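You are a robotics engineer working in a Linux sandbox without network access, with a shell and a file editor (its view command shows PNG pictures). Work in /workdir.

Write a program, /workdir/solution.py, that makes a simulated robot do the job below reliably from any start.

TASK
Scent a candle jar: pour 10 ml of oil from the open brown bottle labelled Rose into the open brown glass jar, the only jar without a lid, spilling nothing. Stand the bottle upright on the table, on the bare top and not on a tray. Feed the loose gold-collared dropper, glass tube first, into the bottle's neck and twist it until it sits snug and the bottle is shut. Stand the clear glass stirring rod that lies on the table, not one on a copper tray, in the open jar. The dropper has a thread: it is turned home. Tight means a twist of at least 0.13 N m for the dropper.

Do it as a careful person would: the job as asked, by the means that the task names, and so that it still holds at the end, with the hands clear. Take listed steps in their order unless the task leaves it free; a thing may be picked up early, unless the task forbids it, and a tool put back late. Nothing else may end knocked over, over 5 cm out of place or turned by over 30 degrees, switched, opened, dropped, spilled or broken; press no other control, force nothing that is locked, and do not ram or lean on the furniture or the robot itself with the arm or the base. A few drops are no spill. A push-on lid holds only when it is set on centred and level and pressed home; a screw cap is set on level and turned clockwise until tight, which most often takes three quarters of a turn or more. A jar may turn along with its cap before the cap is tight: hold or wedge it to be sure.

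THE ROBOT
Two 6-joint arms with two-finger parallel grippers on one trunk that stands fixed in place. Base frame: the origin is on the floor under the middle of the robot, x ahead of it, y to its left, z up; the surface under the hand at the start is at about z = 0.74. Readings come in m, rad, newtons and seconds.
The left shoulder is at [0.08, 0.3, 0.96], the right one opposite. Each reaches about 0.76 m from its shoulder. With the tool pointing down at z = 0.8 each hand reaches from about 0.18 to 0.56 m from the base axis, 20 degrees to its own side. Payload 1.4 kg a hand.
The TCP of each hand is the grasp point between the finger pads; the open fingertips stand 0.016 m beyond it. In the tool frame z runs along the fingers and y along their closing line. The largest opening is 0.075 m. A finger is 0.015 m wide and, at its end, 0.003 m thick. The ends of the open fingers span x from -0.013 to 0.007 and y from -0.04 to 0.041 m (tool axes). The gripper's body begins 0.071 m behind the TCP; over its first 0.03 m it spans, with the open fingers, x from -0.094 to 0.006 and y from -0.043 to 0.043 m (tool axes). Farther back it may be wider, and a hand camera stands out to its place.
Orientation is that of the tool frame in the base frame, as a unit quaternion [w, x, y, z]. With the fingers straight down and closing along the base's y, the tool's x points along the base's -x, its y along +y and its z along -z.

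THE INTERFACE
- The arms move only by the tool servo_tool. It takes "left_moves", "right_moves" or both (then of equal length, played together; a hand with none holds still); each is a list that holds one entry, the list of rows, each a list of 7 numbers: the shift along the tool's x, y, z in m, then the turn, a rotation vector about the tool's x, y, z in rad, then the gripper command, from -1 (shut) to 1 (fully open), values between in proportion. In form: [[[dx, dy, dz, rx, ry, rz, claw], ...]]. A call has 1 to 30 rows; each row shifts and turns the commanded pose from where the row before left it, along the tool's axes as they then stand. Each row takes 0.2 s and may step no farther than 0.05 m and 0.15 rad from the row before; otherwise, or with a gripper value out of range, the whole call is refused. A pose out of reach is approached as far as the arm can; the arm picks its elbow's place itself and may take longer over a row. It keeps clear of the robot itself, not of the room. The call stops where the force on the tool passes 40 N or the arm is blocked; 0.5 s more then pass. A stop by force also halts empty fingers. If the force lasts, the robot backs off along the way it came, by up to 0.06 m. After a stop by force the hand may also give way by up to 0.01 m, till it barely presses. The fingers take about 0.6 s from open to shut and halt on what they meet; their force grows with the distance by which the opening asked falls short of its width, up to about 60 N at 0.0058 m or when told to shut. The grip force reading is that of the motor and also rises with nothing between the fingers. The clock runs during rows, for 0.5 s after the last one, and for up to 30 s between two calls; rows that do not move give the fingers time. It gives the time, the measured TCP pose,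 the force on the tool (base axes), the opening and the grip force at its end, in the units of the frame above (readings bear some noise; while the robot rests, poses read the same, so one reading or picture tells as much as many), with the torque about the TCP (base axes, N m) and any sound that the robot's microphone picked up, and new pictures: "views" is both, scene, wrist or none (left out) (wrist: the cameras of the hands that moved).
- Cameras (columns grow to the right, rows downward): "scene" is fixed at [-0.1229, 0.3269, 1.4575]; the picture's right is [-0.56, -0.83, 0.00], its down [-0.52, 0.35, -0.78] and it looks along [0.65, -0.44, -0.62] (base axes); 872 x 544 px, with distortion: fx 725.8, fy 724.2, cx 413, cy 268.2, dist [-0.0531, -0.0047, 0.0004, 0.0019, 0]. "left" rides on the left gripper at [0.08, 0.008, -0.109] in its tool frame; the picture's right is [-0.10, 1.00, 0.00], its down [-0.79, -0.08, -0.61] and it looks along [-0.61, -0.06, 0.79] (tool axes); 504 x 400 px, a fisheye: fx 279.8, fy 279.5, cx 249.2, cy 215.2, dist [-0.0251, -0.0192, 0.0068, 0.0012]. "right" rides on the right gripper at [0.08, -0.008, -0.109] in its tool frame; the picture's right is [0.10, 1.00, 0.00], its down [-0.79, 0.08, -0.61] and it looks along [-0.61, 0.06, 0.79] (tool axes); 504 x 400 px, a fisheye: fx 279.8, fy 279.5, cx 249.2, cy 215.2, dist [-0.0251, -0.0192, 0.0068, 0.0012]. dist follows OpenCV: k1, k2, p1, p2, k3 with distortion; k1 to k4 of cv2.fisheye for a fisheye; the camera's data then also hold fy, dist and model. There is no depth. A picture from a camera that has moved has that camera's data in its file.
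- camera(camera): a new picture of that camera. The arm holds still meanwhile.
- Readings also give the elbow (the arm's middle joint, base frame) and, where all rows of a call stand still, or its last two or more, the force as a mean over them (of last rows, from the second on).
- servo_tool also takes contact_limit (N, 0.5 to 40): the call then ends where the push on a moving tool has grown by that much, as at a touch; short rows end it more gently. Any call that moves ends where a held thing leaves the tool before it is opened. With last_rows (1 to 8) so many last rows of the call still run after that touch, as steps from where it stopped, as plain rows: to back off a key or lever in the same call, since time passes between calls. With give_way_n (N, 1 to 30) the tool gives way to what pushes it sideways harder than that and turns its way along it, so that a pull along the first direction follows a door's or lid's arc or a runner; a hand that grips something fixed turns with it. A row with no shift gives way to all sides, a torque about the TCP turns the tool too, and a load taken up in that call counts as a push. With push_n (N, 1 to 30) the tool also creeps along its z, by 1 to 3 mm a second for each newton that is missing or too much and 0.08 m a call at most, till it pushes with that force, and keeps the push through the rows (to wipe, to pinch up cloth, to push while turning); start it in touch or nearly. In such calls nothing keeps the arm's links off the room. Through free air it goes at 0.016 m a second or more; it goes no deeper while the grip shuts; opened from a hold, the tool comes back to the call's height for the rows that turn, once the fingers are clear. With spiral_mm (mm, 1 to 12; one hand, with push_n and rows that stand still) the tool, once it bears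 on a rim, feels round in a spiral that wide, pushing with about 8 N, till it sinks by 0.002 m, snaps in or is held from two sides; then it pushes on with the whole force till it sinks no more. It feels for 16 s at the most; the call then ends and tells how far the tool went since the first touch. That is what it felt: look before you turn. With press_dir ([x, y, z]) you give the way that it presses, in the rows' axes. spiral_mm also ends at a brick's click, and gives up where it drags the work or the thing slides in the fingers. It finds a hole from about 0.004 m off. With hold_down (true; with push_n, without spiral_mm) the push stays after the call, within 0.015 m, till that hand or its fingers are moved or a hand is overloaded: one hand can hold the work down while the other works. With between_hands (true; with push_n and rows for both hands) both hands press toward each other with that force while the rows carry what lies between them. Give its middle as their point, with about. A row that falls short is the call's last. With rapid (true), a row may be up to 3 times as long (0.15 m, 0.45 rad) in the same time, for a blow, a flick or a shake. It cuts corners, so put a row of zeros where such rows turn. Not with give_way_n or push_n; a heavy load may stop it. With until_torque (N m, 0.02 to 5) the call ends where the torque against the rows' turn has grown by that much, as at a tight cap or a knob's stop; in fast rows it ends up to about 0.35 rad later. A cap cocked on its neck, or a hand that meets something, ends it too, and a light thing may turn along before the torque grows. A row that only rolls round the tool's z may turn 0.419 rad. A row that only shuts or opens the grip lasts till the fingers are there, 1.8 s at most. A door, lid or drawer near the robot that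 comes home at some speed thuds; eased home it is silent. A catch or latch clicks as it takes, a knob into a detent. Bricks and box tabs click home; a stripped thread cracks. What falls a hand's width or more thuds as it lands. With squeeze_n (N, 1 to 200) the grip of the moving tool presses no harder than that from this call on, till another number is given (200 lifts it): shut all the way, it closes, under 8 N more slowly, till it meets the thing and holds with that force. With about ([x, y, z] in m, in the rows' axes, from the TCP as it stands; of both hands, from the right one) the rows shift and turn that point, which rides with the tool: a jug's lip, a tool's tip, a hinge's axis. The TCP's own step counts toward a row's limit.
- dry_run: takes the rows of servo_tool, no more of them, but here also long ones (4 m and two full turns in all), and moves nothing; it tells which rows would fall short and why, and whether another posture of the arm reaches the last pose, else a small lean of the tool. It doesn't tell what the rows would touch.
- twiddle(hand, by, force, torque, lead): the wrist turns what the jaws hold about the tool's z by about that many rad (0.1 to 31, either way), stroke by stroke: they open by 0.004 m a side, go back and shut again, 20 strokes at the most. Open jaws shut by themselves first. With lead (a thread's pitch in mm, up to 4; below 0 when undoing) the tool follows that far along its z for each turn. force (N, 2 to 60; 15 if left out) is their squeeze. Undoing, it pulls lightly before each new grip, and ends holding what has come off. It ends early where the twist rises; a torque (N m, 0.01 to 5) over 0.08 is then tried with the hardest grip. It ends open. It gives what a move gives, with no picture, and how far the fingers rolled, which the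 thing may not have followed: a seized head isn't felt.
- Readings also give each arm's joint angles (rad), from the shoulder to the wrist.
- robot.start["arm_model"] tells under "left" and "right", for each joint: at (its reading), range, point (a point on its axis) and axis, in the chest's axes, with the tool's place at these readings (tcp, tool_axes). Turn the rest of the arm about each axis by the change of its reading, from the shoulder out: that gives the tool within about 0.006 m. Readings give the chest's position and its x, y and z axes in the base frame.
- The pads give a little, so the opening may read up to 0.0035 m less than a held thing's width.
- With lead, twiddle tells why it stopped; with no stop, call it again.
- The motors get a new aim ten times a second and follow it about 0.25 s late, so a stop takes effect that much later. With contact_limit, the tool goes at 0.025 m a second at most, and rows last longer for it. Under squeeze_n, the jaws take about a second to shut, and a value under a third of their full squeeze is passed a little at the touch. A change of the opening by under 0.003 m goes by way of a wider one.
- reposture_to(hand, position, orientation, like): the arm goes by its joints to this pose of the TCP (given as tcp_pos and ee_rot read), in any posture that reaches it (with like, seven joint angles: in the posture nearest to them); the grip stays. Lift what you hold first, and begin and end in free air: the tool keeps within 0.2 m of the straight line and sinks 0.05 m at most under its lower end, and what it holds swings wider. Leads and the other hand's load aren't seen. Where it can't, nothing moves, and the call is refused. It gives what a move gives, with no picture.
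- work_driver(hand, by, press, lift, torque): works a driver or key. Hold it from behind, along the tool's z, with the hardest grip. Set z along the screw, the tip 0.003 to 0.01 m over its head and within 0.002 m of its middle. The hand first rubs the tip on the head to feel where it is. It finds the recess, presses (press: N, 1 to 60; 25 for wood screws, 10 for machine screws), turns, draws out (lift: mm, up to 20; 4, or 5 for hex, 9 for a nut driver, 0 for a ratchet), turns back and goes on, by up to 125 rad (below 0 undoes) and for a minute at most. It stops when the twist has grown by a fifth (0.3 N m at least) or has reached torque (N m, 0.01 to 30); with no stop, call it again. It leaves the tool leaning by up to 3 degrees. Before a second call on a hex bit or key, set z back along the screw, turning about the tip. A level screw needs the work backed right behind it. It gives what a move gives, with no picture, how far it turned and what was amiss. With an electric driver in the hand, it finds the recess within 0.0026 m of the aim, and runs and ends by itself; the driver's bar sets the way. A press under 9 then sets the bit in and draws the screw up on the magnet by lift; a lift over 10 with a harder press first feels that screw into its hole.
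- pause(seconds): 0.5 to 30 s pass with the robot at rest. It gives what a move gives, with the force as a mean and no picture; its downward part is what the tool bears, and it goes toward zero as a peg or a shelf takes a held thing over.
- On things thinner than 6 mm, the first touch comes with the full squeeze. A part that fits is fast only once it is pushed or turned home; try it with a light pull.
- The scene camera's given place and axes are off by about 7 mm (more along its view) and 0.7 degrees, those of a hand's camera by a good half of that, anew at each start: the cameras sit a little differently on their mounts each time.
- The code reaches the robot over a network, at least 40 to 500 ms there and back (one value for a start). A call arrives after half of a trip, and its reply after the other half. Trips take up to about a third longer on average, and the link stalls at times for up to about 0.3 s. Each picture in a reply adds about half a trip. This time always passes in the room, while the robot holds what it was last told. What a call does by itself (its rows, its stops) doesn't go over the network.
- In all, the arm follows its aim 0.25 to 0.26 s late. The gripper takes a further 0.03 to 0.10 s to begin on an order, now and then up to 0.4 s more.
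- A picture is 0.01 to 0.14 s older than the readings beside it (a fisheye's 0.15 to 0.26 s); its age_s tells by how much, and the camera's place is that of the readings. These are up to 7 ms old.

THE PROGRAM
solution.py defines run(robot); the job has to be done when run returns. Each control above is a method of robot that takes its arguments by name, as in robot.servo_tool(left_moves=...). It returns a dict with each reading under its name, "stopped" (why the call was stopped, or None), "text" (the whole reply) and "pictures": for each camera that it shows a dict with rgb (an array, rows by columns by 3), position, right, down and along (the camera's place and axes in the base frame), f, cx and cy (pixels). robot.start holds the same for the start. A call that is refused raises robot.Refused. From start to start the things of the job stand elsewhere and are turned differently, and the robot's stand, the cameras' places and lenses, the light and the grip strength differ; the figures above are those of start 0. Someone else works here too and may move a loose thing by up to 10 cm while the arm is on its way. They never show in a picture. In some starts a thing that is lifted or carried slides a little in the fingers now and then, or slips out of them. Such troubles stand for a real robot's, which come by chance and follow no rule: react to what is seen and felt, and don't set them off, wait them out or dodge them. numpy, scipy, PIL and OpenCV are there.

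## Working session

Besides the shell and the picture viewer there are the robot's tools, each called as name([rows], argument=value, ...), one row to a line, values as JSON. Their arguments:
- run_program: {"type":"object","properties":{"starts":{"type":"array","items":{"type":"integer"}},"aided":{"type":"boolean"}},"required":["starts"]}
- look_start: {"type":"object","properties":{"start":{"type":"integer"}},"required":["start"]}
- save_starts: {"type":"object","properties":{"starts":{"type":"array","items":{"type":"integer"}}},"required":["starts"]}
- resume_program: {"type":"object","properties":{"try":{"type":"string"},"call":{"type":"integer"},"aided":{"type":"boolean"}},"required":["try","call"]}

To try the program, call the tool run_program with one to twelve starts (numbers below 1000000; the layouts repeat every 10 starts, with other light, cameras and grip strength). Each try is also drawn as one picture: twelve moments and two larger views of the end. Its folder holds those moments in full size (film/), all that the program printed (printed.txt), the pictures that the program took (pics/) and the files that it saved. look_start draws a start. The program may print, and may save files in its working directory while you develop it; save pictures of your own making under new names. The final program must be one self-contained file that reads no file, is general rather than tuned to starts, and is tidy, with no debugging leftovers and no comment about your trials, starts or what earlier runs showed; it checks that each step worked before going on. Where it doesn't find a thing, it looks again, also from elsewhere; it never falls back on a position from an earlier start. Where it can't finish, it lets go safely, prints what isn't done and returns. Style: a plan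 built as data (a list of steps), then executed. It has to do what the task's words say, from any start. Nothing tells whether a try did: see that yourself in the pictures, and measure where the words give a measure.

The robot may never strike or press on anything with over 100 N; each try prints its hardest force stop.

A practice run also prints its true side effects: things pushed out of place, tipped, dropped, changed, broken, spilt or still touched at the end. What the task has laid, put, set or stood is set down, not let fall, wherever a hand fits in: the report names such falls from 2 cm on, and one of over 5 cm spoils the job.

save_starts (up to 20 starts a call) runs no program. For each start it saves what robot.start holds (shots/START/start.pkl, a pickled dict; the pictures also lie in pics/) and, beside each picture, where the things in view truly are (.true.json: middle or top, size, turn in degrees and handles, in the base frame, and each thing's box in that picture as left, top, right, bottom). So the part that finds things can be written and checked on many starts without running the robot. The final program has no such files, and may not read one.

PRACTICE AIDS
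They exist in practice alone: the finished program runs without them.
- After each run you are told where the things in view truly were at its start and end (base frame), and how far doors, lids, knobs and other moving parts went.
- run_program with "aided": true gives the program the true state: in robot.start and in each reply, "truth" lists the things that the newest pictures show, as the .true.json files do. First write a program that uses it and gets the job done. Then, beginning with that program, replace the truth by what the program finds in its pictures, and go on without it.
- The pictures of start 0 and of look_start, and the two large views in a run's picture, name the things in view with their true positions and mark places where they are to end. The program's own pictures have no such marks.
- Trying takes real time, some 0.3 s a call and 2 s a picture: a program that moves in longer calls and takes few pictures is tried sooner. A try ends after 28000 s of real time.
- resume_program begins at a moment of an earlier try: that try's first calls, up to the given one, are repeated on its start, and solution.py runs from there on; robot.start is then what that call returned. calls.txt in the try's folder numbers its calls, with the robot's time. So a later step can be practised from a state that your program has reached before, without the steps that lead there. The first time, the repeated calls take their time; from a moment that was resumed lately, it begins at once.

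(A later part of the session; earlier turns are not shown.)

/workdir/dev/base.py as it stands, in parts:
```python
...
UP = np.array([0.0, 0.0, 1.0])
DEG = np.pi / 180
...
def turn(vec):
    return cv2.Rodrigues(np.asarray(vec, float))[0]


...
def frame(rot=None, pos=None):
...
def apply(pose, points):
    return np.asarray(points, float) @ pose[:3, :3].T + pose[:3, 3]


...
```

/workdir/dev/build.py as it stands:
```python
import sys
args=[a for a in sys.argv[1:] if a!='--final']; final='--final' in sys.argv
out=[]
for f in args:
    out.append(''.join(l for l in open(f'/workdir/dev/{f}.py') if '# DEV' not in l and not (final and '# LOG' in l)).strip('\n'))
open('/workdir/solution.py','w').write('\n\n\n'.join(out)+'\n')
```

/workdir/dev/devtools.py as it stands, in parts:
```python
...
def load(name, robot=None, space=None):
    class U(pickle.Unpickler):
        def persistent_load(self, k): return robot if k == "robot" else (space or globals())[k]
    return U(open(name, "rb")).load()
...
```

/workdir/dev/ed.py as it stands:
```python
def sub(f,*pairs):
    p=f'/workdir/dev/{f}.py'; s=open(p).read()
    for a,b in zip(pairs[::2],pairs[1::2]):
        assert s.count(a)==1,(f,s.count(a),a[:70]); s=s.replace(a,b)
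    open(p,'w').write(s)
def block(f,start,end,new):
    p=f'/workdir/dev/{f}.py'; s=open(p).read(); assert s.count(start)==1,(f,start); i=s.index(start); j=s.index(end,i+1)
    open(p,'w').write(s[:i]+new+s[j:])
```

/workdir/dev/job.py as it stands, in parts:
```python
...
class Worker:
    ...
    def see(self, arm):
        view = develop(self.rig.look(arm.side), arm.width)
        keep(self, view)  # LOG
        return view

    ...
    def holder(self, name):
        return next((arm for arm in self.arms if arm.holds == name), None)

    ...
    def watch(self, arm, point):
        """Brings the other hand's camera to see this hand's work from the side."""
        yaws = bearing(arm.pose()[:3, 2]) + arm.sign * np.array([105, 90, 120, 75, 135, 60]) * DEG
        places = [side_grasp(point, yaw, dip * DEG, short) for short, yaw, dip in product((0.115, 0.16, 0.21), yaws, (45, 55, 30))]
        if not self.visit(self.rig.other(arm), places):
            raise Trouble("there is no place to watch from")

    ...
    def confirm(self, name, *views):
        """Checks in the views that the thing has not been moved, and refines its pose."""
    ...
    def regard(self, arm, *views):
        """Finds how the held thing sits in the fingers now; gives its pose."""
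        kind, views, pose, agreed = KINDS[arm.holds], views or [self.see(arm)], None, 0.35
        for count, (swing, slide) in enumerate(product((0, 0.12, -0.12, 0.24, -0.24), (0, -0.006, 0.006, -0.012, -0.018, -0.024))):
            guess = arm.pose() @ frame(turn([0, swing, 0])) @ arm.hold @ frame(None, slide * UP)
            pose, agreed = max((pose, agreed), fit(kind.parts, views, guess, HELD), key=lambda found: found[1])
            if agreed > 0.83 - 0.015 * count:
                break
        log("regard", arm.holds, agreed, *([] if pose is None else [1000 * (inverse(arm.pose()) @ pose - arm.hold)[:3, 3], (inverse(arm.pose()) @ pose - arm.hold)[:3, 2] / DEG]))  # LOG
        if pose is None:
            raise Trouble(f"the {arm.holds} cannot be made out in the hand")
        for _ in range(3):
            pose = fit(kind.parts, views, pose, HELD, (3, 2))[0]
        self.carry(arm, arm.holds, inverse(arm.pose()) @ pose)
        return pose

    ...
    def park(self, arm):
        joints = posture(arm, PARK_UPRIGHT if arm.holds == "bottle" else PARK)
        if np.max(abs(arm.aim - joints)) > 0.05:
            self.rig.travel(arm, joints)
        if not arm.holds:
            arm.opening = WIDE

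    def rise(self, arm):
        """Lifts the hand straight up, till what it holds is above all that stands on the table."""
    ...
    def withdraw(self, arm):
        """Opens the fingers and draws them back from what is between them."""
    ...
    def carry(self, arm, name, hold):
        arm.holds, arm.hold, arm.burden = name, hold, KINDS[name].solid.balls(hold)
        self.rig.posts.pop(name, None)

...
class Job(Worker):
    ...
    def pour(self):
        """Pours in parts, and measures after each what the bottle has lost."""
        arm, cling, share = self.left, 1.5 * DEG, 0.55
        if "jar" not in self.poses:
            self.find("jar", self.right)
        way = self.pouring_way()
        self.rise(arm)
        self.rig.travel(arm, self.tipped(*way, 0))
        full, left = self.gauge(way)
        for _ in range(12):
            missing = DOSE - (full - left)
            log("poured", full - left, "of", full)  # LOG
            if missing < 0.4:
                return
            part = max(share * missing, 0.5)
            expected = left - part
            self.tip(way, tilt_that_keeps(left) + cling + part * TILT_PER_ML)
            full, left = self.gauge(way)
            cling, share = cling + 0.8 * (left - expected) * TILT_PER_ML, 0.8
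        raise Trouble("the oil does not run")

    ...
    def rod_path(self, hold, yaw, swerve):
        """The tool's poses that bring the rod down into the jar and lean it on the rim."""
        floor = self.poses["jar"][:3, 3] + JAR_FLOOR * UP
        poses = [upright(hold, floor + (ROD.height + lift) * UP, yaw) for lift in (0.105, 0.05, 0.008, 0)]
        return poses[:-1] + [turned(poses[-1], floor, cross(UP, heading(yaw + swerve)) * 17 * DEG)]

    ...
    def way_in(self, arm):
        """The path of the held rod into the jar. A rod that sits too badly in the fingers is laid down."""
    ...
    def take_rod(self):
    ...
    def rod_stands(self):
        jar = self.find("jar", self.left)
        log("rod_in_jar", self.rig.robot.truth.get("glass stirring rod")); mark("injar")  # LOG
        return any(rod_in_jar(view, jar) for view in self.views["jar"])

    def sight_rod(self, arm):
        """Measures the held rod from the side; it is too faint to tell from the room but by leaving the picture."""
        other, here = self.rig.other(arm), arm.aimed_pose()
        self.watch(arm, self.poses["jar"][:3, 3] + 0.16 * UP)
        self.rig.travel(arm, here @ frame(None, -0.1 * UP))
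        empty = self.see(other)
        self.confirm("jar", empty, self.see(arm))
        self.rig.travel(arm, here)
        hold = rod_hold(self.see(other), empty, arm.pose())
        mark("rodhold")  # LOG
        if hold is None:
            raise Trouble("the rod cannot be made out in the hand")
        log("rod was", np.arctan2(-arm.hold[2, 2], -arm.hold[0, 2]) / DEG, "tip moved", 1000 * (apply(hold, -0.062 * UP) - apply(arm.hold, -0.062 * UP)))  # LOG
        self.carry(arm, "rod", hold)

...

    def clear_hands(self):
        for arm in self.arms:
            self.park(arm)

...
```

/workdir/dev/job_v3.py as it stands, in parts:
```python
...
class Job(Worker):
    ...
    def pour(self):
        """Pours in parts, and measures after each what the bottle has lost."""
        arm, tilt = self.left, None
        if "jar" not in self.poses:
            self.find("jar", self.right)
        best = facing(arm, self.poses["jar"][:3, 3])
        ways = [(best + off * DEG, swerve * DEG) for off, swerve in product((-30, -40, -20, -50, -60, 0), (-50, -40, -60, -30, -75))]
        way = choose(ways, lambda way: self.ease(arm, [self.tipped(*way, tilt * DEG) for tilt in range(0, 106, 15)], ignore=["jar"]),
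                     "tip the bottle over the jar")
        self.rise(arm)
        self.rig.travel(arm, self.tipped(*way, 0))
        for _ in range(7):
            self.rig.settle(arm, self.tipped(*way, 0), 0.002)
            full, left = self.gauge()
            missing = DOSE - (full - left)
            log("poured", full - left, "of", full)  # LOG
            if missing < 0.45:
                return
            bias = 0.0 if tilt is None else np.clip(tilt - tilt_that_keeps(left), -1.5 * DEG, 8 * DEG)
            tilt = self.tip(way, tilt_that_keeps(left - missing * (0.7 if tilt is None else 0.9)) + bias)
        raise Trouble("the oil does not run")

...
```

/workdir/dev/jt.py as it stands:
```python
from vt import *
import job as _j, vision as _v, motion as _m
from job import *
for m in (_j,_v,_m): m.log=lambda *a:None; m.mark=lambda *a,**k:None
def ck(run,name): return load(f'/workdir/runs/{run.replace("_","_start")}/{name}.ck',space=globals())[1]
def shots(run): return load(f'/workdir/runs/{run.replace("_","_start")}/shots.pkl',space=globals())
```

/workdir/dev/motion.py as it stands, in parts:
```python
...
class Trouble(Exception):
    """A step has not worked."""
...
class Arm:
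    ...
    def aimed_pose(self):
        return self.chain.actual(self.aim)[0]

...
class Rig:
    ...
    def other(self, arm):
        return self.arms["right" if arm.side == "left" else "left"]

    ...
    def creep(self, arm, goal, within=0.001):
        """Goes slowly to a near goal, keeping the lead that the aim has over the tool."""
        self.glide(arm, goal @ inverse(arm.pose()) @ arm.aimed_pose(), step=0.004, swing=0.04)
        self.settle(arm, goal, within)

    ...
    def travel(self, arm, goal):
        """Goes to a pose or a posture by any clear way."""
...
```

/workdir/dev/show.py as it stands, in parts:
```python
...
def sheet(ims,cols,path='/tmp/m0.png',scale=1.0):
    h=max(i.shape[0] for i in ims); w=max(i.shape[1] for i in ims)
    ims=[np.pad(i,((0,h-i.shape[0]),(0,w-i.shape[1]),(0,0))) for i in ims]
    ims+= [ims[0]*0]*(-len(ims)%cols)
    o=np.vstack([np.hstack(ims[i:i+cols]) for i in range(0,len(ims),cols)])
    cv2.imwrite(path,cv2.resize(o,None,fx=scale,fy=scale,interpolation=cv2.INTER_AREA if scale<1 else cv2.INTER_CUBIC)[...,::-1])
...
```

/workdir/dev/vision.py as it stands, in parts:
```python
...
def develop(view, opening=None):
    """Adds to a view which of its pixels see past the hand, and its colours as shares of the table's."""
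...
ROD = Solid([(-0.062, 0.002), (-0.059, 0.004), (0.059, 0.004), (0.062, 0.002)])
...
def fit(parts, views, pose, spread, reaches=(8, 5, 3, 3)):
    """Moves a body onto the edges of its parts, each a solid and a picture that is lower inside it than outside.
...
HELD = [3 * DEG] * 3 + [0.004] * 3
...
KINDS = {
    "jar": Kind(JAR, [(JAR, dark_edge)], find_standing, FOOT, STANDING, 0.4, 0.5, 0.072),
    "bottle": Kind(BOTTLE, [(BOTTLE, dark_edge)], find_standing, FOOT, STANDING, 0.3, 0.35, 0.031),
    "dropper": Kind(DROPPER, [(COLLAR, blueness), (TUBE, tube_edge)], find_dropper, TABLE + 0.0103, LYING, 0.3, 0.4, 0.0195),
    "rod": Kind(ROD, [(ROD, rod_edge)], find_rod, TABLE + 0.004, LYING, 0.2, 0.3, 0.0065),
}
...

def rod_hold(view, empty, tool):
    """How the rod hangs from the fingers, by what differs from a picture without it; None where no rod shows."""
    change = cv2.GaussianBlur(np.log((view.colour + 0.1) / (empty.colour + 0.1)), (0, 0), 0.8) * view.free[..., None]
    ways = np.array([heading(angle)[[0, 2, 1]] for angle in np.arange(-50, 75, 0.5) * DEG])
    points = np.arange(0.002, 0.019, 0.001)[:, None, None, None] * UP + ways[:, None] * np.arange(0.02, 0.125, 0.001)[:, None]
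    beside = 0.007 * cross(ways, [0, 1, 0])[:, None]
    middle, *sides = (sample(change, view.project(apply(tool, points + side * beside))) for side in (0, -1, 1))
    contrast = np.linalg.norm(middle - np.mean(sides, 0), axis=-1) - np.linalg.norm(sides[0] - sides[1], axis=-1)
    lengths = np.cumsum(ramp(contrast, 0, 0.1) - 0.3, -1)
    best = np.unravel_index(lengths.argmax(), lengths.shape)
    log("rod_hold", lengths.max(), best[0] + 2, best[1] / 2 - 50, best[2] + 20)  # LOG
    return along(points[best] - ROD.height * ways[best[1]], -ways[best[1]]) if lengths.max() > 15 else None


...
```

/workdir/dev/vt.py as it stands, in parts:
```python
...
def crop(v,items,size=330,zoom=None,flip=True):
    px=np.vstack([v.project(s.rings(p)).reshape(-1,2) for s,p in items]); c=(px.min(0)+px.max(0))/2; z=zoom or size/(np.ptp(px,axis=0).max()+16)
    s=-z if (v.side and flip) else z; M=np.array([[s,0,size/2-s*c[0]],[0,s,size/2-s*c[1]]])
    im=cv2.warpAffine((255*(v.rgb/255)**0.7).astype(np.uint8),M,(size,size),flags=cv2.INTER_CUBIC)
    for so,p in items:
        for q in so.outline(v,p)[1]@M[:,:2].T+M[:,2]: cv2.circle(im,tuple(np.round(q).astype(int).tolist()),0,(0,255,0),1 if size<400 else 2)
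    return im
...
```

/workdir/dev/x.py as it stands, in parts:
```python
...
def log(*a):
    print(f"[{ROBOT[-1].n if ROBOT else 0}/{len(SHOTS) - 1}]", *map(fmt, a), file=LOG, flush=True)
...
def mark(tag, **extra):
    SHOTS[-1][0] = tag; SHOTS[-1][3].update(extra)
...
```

resume_program(try="046_start30", call=345, aided=true)

```text
start 30: the program ran to its end; ended at 736 s after 50 calls; force stops 0; side effects: none; picture: runs/047_start30/film.png
truly, at the start (base frame, m): dropper bottle middle [0.465, 0.13, 0.787], turned -90.0 degrees; candle jar middle [0.548, 0.095, 0.785], turned -50.0 degrees; white table top [0.53, 0.0, 0.74], turned -90.0 degrees; glass stirring rod middle [0.32, -0.029, 0.744], turned -119.0 degrees; scent wheel chart middle [0.468, 0.358, 0.74], its own corners [[0.531, 0.421, 0.74], [0.405, 0.421, 0.74], [0.405, 0.295, 0.74], [0.531, 0.295, 0.74]], 100% lying open; scent wheel chart middle [0.475, -0.367, 0.74], its own corners [[0.413, -0.303, 0.74], [0.411, -0.429, 0.741], [0.537, -0.431, 0.74], [0.539, -0.305, 0.74]], 100% lying open; fragrance sheet middle [0.539, -0.231, 0.74], its own corners [[0.645, -0.287, 0.74], [0.644, -0.173, 0.74], [0.432, -0.175, 0.74], [0.433, -0.289, 0.74]], 100% lying open; pen middle [0.545, -0.448, 0.744], turned -4.0 degrees; fragrance sheet middle [0.51, 0.489, 0.74], its own corners [[0.617, 0.434, 0.74], [0.615, 0.548, 0.74], [0.403, 0.545, 0.74], [0.405, 0.431, 0.741]], 100% lying open; pen middle [0.553, -0.484, 0.744], turned 1.0 degrees; dropper middle [0.354, 0.06, 0.751], turned -90.0 degrees; copper tray middle [0.533, 0.095, 0.747], turned -89.0 degrees; instruction card middle [0.54, -0.09, 0.74], turned -91.0 degrees; pen middle [0.561, -0.52, 0.744], turned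 6.0 degrees; wooden wick holder middle [0.529, 0.051, 0.743], turned 1.0 degrees; unit button middle [0.447, 0.006, 0.758], slid to -0.0 (shut 0.0, open 0.001)
truly, at the end (base frame, m): dropper bottle middle [0.382, 0.231, 0.785], turned -99.0 degrees; candle jar middle [0.549, 0.094, 0.785], turned -50.0 degrees; white table top [0.53, 0.0, 0.74], turned -90.0 degrees; glass stirring rod middle [0.565, 0.085, 0.807], turned 159.0 degrees; dropper middle [0.382, 0.231, 0.801], turned 137.0 degrees; scent wheel chart middle [0.468, 0.358, 0.74], its own corners [[0.531, 0.421, 0.74], [0.405, 0.421, 0.74], [0.405, 0.295, 0.74], [0.531, 0.295, 0.74]], 100% lying open; scent wheel chart middle [0.475, -0.367, 0.74], its own corners [[0.413, -0.303, 0.74], [0.411, -0.429, 0.741], [0.537, -0.431, 0.74], [0.539, -0.305, 0.74]], 100% lying open; fragrance sheet middle [0.51, 0.489, 0.74], its own corners [[0.617, 0.434, 0.74], [0.615, 0.548, 0.74], [0.403, 0.545, 0.74], [0.405, 0.431, 0.741]], 100% lying open; pen middle [0.545, -0.448, 0.744], turned -4.0 degrees; pen middle [0.553, -0.484, 0.744], turned 1.0 degrees; pen middle [0.561, -0.52, 0.744], turned 6.0 degrees; fragrance sheet middle [0.539, -0.231, 0.74], its own corners [[0.645, -0.287, 0.74], [0.644, -0.173, 0.74], [0.432, -0.175, 0.74], [0.433, -0.289, 0.74]], 100% lying open; instruction card middle [0.525, 0.625, 0.74], turned -88.0 degrees; kitchen scale middle [0.56, -0.66, 0.749], turned -90.0 degrees; probe thermometer middle [0.521, 0.736, 0.749], turned -1.0 degrees; ink pad middle [0.679, -0.387, 0.745], turned -90.0 degrees
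truly, parts that move: unit button slides from 0 (shut) to 1 (open) mm: -0 at the start, -0 to -0 on the way, -0 at the end; ink pad's lid turns from 0 (shut) to 180 (open) degrees: 180 at the start, 180 to 180 on the way, 180 at the end; hold button slides from 0 (shut) to 1 (open) mm: -0 at the start, -0 to -0 on the way, -0 at the end; power button slides from 0 (shut) to 1 (open) mm: -0 at the start, -0 to -0 on the way, -0 at the end; kitchen scale tare button slides from 0 (shut) to 2 (open) mm: -0 at the start, -0 to -0 on the way, -0 at the end
stand the rod in the jar True
clear the hands True
```

```bash
cd /workdir/dev; cat ../runs/047_start30/log.txt; cat > a36.py <<'EOF'
from jt import *
ims=[]
for d in sorted(sum([glob.glob(f'/workdir/runs/{a.replace("_","_start")}*') for a in sys.argv[1:]],[])):
    S=load(d+'/shots.pkl',space=globals())
    for k,(tag,v,t,e) in enumerate(S):
        if tag=='rodhold':
            develop(v,e['width']); em=develop(S[k-2][1],e['width']); h=[h for h in e['hold'].values() if h[0]=='rod'][0]
            H=rod_hold(v,em,h[2]); p=h[2]@(h[1] if H is None else H)
            ims.append(lab(crop(v,[(ROD,p)],250,zoom=1.5),d[-11:]))
            v.rgb=np.clip(100+300*np.log((v.colour+0.1)/(em.colour+0.1)),0,255); v.free[:]=False
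            ims.append(crop(v,[(ROD,p)],250,zoom=1.5))
sheet(ims,min(8,len(ims)))
EOF
OMP_NUM_THREADS=1 python3 a36.py 047
```

```text
[345/-1] choose reach the jar with the rod 0.85 (0.6911 0)
[345/-1] choose reach the jar with the rod 0.85 (-0.389 0)
[352/1]   guess rod [ 0.312 -0.023  0.744] 0.644
[352/1] locate rod [[ 0.484  0.875  0.002] [ 0.317 -0.024  0.745]] 0.9483
[352/1] choose grasp the rod 1 (left 1 0.2094)
[356/2] confirm rod [ 0.93  -1.107  0.156] 0.6875
[362/3] confirm rod [1.4 2.4 0.3] 0.4233
[363/3] picked rod 0.007 [39.3  0.4 18.8] [ 0.042  0.293 -0.928]
[365/3] choose reach the jar with the rod 0.7319 (-0.389 0)
[371/5] confirm jar [-1.5  0.1  0.4] 0.8172
[374/6] rod_hold 60.2 14 34.5 105
[374/6] rod was 9.957 tip moved [-13.8  -0.9  43.9]
[374/6] choose reach the jar with the rod 0.85 (-0.3899 0)
[379/6] rod [-0.3  0.3 -1.5]
[381/6] rod [-0.544  1.258  1.136]
[382/6] rod [ 1.11   0.35  -0.245]
[384/6] rod [ 0.37 -0.82  0.99]
[394/8]   guess jar [0.543 0.101 0.741] 0.6753
[394/8]   guess jar [0.533 0.101 0.741] 0.5926
[394/8] locate jar [[ 0.    -0.     1.   ] [ 0.546  0.101  0.741]] 0.8419
[394/8] rod_in_jar {'name': 'glass stirring rod', 'centre': [0.565, 0.085, 0.807], 'size': [0.124, 0.008, 0.008], 'yaw': 159.0, 'tilt': 71, 'foot_top_z': [0.747, 0.867]}
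[394/8] pale 0.3306
[394/8] CHECKPOINT stand_rod
[395/8] CHECKPOINT clear_hands
```

View /tmp/m0.png

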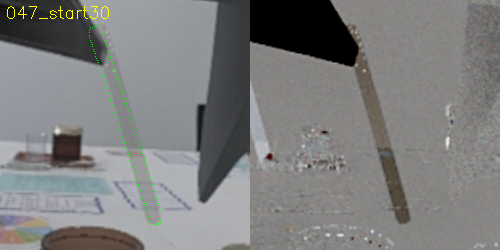

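```bash
cd /workdir/dev; cat > /tmp/p.py <<'EOF'
import sys; sys.path.insert(0,'/workdir/dev')
from ed import *
block('job','    def sight_rod','    def clear_hands','''    def backdrop(self, arm):
        """The other hand's view of the room behind the held rod, which is too faint to be told from it otherwise."""
        here = arm.aimed_pose()
        self.watch(arm, self.poses["jar"][:3, 3] + 0.16 * UP)
        self.rig.travel(arm, here @ frame(None, -0.1 * UP))
        view = self.see(self.rig.other(arm))
        self.confirm("jar", view, self.see(arm))
        self.rig.travel(arm, here)
        return view

    def sight_rod(self, arm, backdrop):
        hold = rod_hold(self.see(self.rig.other(arm)), backdrop, arm.pose())
        mark("rodhold")  # LOG
        if hold is None:
            raise Trouble("the rod cannot be made out in the hand")
        log("rod was", np.arctan2(-arm.hold[2, 2], -arm.hold[0, 2]) / DEG, "tip moved", 1000 * (apply(hold, -0.062 * UP) - apply(arm.hold, -0.062 * UP)))  # LOG
        return hold

    def stand_rod(self):
        rig, jar = self.rig, self.poses["jar"][:3, 3]
        if not self.holder("rod") and "rod" in self.poses and np.linalg.norm((self.poses["rod"][:3, 3] - jar)[:2]) < 0.06 and self.rod_stands():
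            return
        self.take_rod()
        arm = self.holder("rod")
        if arm.hold[0, 2] > 0:
            self.carry(arm, "rod", arm.hold @ frame(turn([np.pi, 0, 0])))
        self.park(rig.other(arm))
        self.rise(arm)
        rig.travel(arm, self.way_in(arm)[0])
        backdrop = self.backdrop(arm)
        self.carry(arm, "rod", self.sight_rod(arm, backdrop))
        for stage, pose in enumerate(self.way_in(arm)):
            rig.creep(arm, pose, 0.002)
            if stage == 1 and self.sight_rod(arm, backdrop)[:3, 2] @ arm.hold[:3, 2] < np.cos(7 * DEG):
                raise Trouble("the rod has swung in the fingers")
        self.withdraw(arm)
        if not self.rod_stands():
            raise Trouble("the rod does not stand in the jar")

''')
sub('job','for lift in (0.105, 0.05, 0.008, 0)','for lift in (0.105, 0.068, 0.008, 0)',
'''        for count, (swing, slide) in enumerate(product((0, 0.12, -0.12, 0.24, -0.24), (0, -0.006, 0.006, -0.012, -0.018, -0.024))):
''','''        swings, slides = sorted(np.linspace(-0.6, 0.6, 11), key=abs), (0, -0.006, 0.006, -0.012, -0.018, -0.024)
        for count, (swing, slide) in enumerate(product(swings, slides)):
''','if agreed > 0.83 - 0.015 * count:','if agreed > max(0.83 - 0.015 * count, 0.65):')
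sub('vision','def rod_hold(view, empty, tool)','def rod_hold(view, backdrop, tool)','(empty.colour','(backdrop.colour')
EOF
python3 /tmp/p.py; sed -i "s/em=develop(S\[k-2\]\[1\]/em=develop(S[k-(3 if S[k-1][0]=='rodhold' else 2)][1]/" a36.py
cat > a37.py <<'EOF'
from jt import *
from multiprocessing import Pool
class A: pass
def one(r):
    S=shots(r); J=ck(r,'pour'); rng=np.random.default_rng(1); out=r+'\n'
    for name,tag in (('dropper','sight'),('bottle','level')):
        k=[k for k,s in enumerate(S) if s[0]==tag][0]; e=S[k][3]
        if name=='dropper':
            vs=[develop(S[i][1],S[i][3]['width']) for i in (k-1,k)]
            for v,p in zip(vs,e['vp']): v.pose=p
        else: vs=[develop(S[k][1],e['width'])]
        h=[h for h in e['hold'].values() if h[0]==name][0]
        a=A(); a.holds=name; a.hold=h[1]; a.pose=lambda:h[2]
        L=[]; _j.log=lambda *x:L.append(x)
        p0=J.regard(a,*vs); H=a.hold; out+=f' {name} {L[-1][2]:.2f}:'
        for sw in (0.18,-0.3,0.43,-0.55,0.9):
            a.hold=frame(turn([0,sw,0]),[rng.uniform(-.008,.002),0,rng.uniform(-.005,.005)])@H; t=time.time()
            try: p=J.regard(a,*vs); tip=(-0.0735 if name=='dropper' else 0.09)*UP; out+=f' [{sw} ag {L[-1][2]:.2f} err {1000*np.linalg.norm(apply(p,tip)-apply(p0,tip)):.1f} {time.time()-t:.0f}s]'
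            except Trouble: out+=f' [{sw} none]'
        out+='\n'
    return out
with Pool(os.cpu_count()) as P:
    for o in P.imap(one,['046_21','046_25','046_27','046_28','046_32','046_33']): print(o,end='')
EOF
nproc; OMP_NUM_THREADS=1 python3 a37.py
```

```text
2multiprocessing.pool.RemoteTraceback: 
"""
Traceback (most recent call last):
  File "/workdir/dev/a37.py", line 14, in one
    L=[]; _j.log=lambda *x:L.append(x)
          ^^
NameError: name '_j' is not defined
"""

The above exception was the direct cause of the following exception:

Traceback (most recent call last):
  File "/workdir/dev/a37.py", line 23, in <module>
    for o in P.imap(one,['046_21','046_25','046_27','046_28','046_32','046_33']): print(o,end='')
             ~~~~~~^^^^^^^^^^^^^^^^^^^^^^^^^^^^^^^^^^^^^^^^^^^^^^^^^^^^^^^^^^^^^
NameError: name '_j' is not defined
```

```bash
cd /workdir/dev; sed -i 's/^class A: pass/import job as _j\nclass A: pass/' a37.py; OMP_NUM_THREADS=1 timeout 570 python3 -u a37.py
```

```text
046_21
 dropper 0.78: [0.18 ag 0.79 err 0.1 1s] [-0.3 ag 0.79 err 0.0 7s] [0.43 ag 0.71 err 1.3 3s] [-0.55 ag 0.76 err 0.0 7s] [0.9 ag 0.44 err 88.1 14s]
 bottle 0.89: [0.18 ag 0.86 err 0.2 0s] [-0.3 ag 0.73 err 1.2 1s] [0.43 ag 0.73 err 3.4 1s] [-0.55 ag 0.66 err 2.3 1s] [0.9 ag 0.76 err 3.4 4s]
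046_25
 dropper 0.82: [0.18 ag 0.80 err 0.0 1s] [-0.3 ag 0.81 err 0.0 6s] [0.43 ag 0.66 err 6.2 4s] [-0.55 ag 0.81 err 0.0 9s] [0.9 ag 0.65 err 102.5 12s]
 bottle 0.98: [0.18 ag 0.98 err 0.1 0s] [-0.3 ag 0.82 err 0.3 0s] [0.43 ag 0.78 err 0.3 0s] [-0.55 ag 0.66 err 2.2 1s] [0.9 ag 0.69 err 0.9 3s]
046_27
 dropper 0.74: [0.18 ag 0.74 err 0.1 1s] [-0.3 ag 0.74 err 0.1 8s] [0.43 ag 0.69 err 0.1 5s] [-0.55 ag 0.72 err 0.0 9s] [0.9 ag 0.43 err 24.6 13s]
 bottle 0.88: [0.18 ag 0.83 err 0.5 0s] [-0.3 ag 0.75 err 1.2 1s] [0.43 ag 0.79 err 3.5 1s] [-0.55 ag 0.66 err 1.3 1s] [0.9 ag 0.67 err 13.5 3s]
046_28
 dropper 0.78: [0.18 ag 0.77 err 0.0 1s] [-0.3 ag 0.76 err 0.0 7s] [0.43 ag 0.74 err 0.8 7s] [-0.55 ag 0.77 err 0.0 10s] [0.9 ag 0.58 err 105.3 14s]
 bottle 1.00: [0.18 ag 0.99 err 0.2 0s] [-0.3 ag 0.86 err 0.1 0s] [0.43 ag 0.84 err 0.4 0s] [-0.55 ag 0.73 err 1.3 2s] [0.9 ag 0.66 err 9.5 6s]
046_32
 dropper 0.85: [0.18 ag 0.84 err 0.1 0s] [-0.3 ag 0.84 err 0.1 9s] [0.43 ag 0.83 err 0.2 7s] [-0.55 ag 0.78 err 3.1 10s] [0.9 ag 0.78 err 96.8 8s]
 bottle 0.87: [0.18 ag 0.85 err 0.2 0s] [-0.3 ag 0.78 err 0.8 1s] [0.43 ag 0.76 err 0.9 2s] [-0.55 ag 0.66 err 0.8 3s] [0.9 ag 0.66 err 21.2 3s]
046_33
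 dropper 0.75: [0.18 ag 0.76 err 0.1 1s] [-0.3 ag 0.74 err 0.0 13s] [0.43 ag 0.66 err 3.1 4s] [-0.55 ag 0.77 err 0.0 8s] [0.9 ag 0.35 err 86.4 19s]
 bottle 0.85: [0.18 ag 0.82 err 0.1 0s] [-0.3 ag 0.68 err 1.0 1s] [0.43 ag 0.73 err 1.5 1s] [-0.55 ag 0.78 err 1.5 4s] [0.9 ag 0.73 err 1.9 5s]
```

```bash
cd /workdir/dev; cat > a38.py <<'EOF'
from jt import *
from multiprocessing import Pool
def one(r):
    S=shots(r); out=r
    ks=[k for k,s in enumerate(S) if s[0]=='sight' and any(h[0]=='dropper' for h in s[3]['hold'].values())]
    for k in ks[:1]+ks[-1:]:
        e=S[k][3]; vs=[develop(S[i][1],S[i][3]['width']) for i in (k-1,k)]
        for v,p in zip(vs,e['vp']): v.pose=p
        h=[h for h in e['hold'].values() if h[0]=='dropper'][0]; P=KINDS['dropper'].parts
        for sw in (0,0.5,-0.5,0.9):
            p,a=fit(P,vs,h[2]@frame(turn([0,sw,0]))@h[1],HELD)
            out+=' %.2f/%.2f/%.2f'%(a,fit(P,vs[1:],p,np.zeros(6),(3,))[1],fit(P[1:],vs[1:],p,np.zeros(6),(3,))[1])
        out+=' | '
    return out
R=[d.split('/')[-1].replace('start','') for d in sorted(glob.glob('/workdir/runs/04[46]_*'))]
with Pool(2) as P:
    for o in P.imap(one,R): print(o)
EOF
OMP_NUM_THREADS=1 timeout 570 python3 -u a38.py
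```

```text
044_11 0.79/0.90/0.89 0.36/0.23/0.14 0.38/0.13/0.06 0.17/0.10/0.05 |  0.63/0.68/0.67 0.31/0.21/0.16 0.46/0.29/0.26 0.29/0.21/0.15 | 
044_15 0.82/0.94/0.94 0.51/0.29/0.29 0.43/0.19/0.19 0.32/0.17/0.17 |  0.72/0.77/0.88 0.34/0.25/0.12 0.40/0.21/0.17 0.37/0.27/0.31 | 
044_18 0.66/0.56/0.56 0.58/0.46/0.46 0.40/0.25/0.25 0.36/0.32/0.32 |  0.63/0.62/0.80 0.33/0.27/0.28 0.39/0.24/0.28 0.34/0.32/0.34 | 
044_19 0.74/0.76/0.91 0.39/0.27/0.24 0.34/0.25/0.18 0.34/0.27/0.24 |  0.77/0.83/0.92 0.31/0.26/0.14 0.45/0.28/0.22 0.38/0.28/0.28 | 
044_2 0.76/0.73/0.78 0.46/0.17/0.16 0.45/0.24/0.16 0.26/0.09/0.08 |  0.60/0.57/0.57 0.34/0.29/0.32 0.49/0.31/0.38 0.35/0.34/0.33 | 
044_20 0.74/0.78/0.90 0.36/0.28/0.19 0.34/0.25/0.22 0.24/0.16/0.14 |  0.73/0.79/0.88 0.34/0.31/0.27 0.39/0.26/0.22 0.28/0.23/0.24 | 
044_21 0.56/0.44/0.45 0.35/0.24/0.12 0.35/0.17/0.08 0.35/0.22/0.15 |  0.67/0.70/0.72 0.35/0.31/0.25 0.41/0.24/0.20 0.28/0.31/0.34 | 
044_22 0.85/0.93/0.93 0.46/0.19/0.22 0.43/0.07/0.07 0.27/0.10/0.06 |  0.73/0.79/0.92 0.30/0.18/0.16 0.41/0.19/0.20 0.34/0.29/0.26 | 
044_23 0.74/0.81/0.81 0.42/0.29/0.16 0.40/0.24/0.12 0.24/0.15/0.05 |  0.66/0.71/0.75 0.36/0.28/0.28 0.44/0.24/0.22 0.33/0.26/0.23 | 
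044_24 0.85/0.91/0.91 0.39/0.22/0.08 0.46/0.22/0.06 0.24/0.18/0.05 |  0.66/0.68/0.64 0.29/0.25/0.15 0.38/0.22/0.15 0.28/0.26/0.19 | 
046_21 0.78/0.89/0.90 0.39/0.23/0.14 0.36/0.22/0.11 0.27/0.16/0.14 |  0.64/0.68/0.66 0.36/0.28/0.23 0.45/0.24/0.20 0.28/0.21/0.20 | 
046_25 0.82/0.86/0.83 0.40/0.16/0.14 0.42/0.16/0.08 0.35/0.19/0.14 |  0.74/0.72/0.84 0.33/0.24/0.15 0.39/0.20/0.12 0.32/0.24/0.20 | 
046_26 0.82/0.82/0.93 0.51/0.38/0.31 0.41/0.27/0.17 0.34/0.26/0.18 |  0.77/0.81/0.85 0.40/0.33/0.35 0.43/0.31/0.30 0.35/0.26/0.24 | 
046_27 0.74/0.74/0.77 0.45/0.35/0.23 0.38/0.28/0.20 0.34/0.22/0.18 |  0.73/0.77/0.81 0.38/0.30/0.23 0.46/0.31/0.28 0.33/0.21/0.16 | 
046_28 0.71/0.79/0.73 0.41/0.32/0.24 0.42/0.25/0.17 0.34/0.23/0.20 |  0.68/0.74/0.90 0.33/0.19/0.22 0.40/0.21/0.19 0.37/0.26/0.26 | 
046_29 0.46/0.32/0.22 0.41/0.40/0.25 0.34/0.24/0.23 0.32/0.17/0.14 |  0.75/0.79/0.86 0.37/0.28/0.23 0.45/0.27/0.17 0.34/0.22/0.14 | 
046_30 0.74/0.78/0.90 0.41/0.27/0.24 0.38/0.26/0.20 0.30/0.18/0.15 |  0.75/0.81/0.88 0.34/0.24/0.25 0.45/0.26/0.24 0.31/0.25/0.25 | 
046_32 0.85/0.88/0.88 0.48/0.22/0.22 0.52/0.12/0.12 0.26/0.03/0.03 |  0.64/0.62/0.81 0.36/0.24/0.22 0.39/0.15/0.17 0.33/0.29/0.27 | 
046_33 0.75/0.84/0.85 0.32/0.22/0.14 0.38/0.22/0.17 0.29/0.21/0.14 |  0.64/0.71/0.73 0.32/0.28/0.32 0.40/0.20/0.14 0.28/0.23/0.19 | 
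046_34 0.80/0.89/0.91 0.39/0.26/0.20 0.44/0.34/0.18 0.26/0.20/0.17 |  0.75/0.79/0.81 0.29/0.25/0.25 0.39/0.25/0.20 0.32/0.24/0.31 | 
```

```bash
cd /workdir; grep -h "regard dropper" runs/04[0-6]*/log.txt | awk '{print $4}' | sort -n | head -8 | tr '\n' ' '; echo; grep -h "regard bottle" runs/04[0-6]*/log.txt | awk '{print $4}' | sort -n | head -12 | tr '\n' ' '; echo; for d in runs/04[46]*; do grep -m1 "regard dropper" $d/log.txt; done
```

```text
0.6061 0.6302 0.6377 0.6429 0.6464 0.6579 0.6654 0.6679 
0.7164 0.7669 0.7914 0.8163 0.8226 0.8284 0.8293 0.8296 0.8333 0.8346 0.8361 0.8387 
[184/25] regard dropper 0.7939 [-1.3 -0.5 -1.7] [-1.8  0.8  4.3]
[197/29] regard dropper 0.8474 [ 3.6  0.3 -1.1] [-2.  -0.6  4.8]
[164/23] regard dropper 0.7735 [-2.9  1.1 -5.1] [-1.9 -0.2  4.4]
[185/25] regard dropper 0.7575 [ 2.3  0.9 -2.2] [-2.1 -0.5  4.9]
[182/25] regard dropper 0.7611 [-0.7 -0.7 -3.2] [-1.2  0.1  2.6]
[182/25] regard dropper 0.7509 [ 2.6 -0.8 -0.8] [-2.9  0.4  6.3]
[190/25] regard dropper 0.7438 [-0.3  0.2 -4.3] [-2.3  0.   5.7]
[180/25] regard dropper 0.8492 [ 0.268 -0.004 -1.337] [-2.3  0.7  5.3]
[180/25] regard dropper 0.75 [-0.7 -0.  -3.1] [-1.6 -0.3  3.8]
[181/25] regard dropper 0.8462 [-0.349 -0.645 -1.474] [-1.8 -0.3  4.1]
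[186/25] regard dropper 0.7754 [-0.635  0.854 -1.012] [-3.4  1.2  7.9]
[172/23] regard dropper 0.8222 [ 1.2  0.3 -4.1] [-1.4 -0.9  3.3]
[225/34] regard dropper 0.8202 [ 1.042  0.985 -0.265] [-1.9  0.1  4.4]
[176/25] regard dropper 0.7388 [ 2.6 -0.  -1.1] [-1.8  1.   4.2]
[180/25] regard dropper 0.7821 [ 2.9 -0.2 -1. ] [-2.7  0.1  5.7]
[178/25] regard dropper 0.723 [ 4.6 -0.1 -3.7] [-3.5  0.2  7.3]
[243/37] regard dropper 0.7669 [ 2.7  0.3 -1.1] [-1.7  0.1  4. ]
[223/35] regard dropper 0.8478 [ 1.1  0.8 -4.5] [-0.463 -0.688  1.005]
[183/25] regard dropper 0.7592 [ 2.4 -0.4 -0. ] [-2.   0.8  4.5]
[258/41] regard dropper 0.8108 [0.875 0.495 1.163] [ 0.131  1.292 -0.233]
```

```bash
cd /workdir/dev; cat > /tmp/p.py <<'EOF'
import sys; sys.path.insert(0,'/workdir/dev')
from ed import *
sub('job','views or [self.see(arm)], None, 0.35','views or [self.see(arm)], None, 0.5','np.linspace(-0.6, 0.6, 11)','np.linspace(-0.72, 0.72, 13)','if missing < 0.4:','if missing < 0.45:')
EOF
python3 /tmp/p.py; python3 build.py base survey motion vision job devtools x e7; cat sm.sh
```

```text
#!/bin/bash
for d in /workdir/runs/$1_start*; do echo ${d##*start} $(grep -h "poured\|\] tilt\|felt\|twists\|rod_in_jar\|\] dry" $d/log.txt | awk '{ if ($2=="tilt") printf "(%s) ", $4; else if ($2=="poured") {printf "%s ", $3; if ($3==0) printf "of %s ", $5} else if ($2=="dry") printf "d%.0f/%.2f ", 1000*$3,$4; else if ($2=="twists") printf "tw %s %s ", $(NF-1), $NF; else printf "%s %s ", $2, $3}'); done
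```

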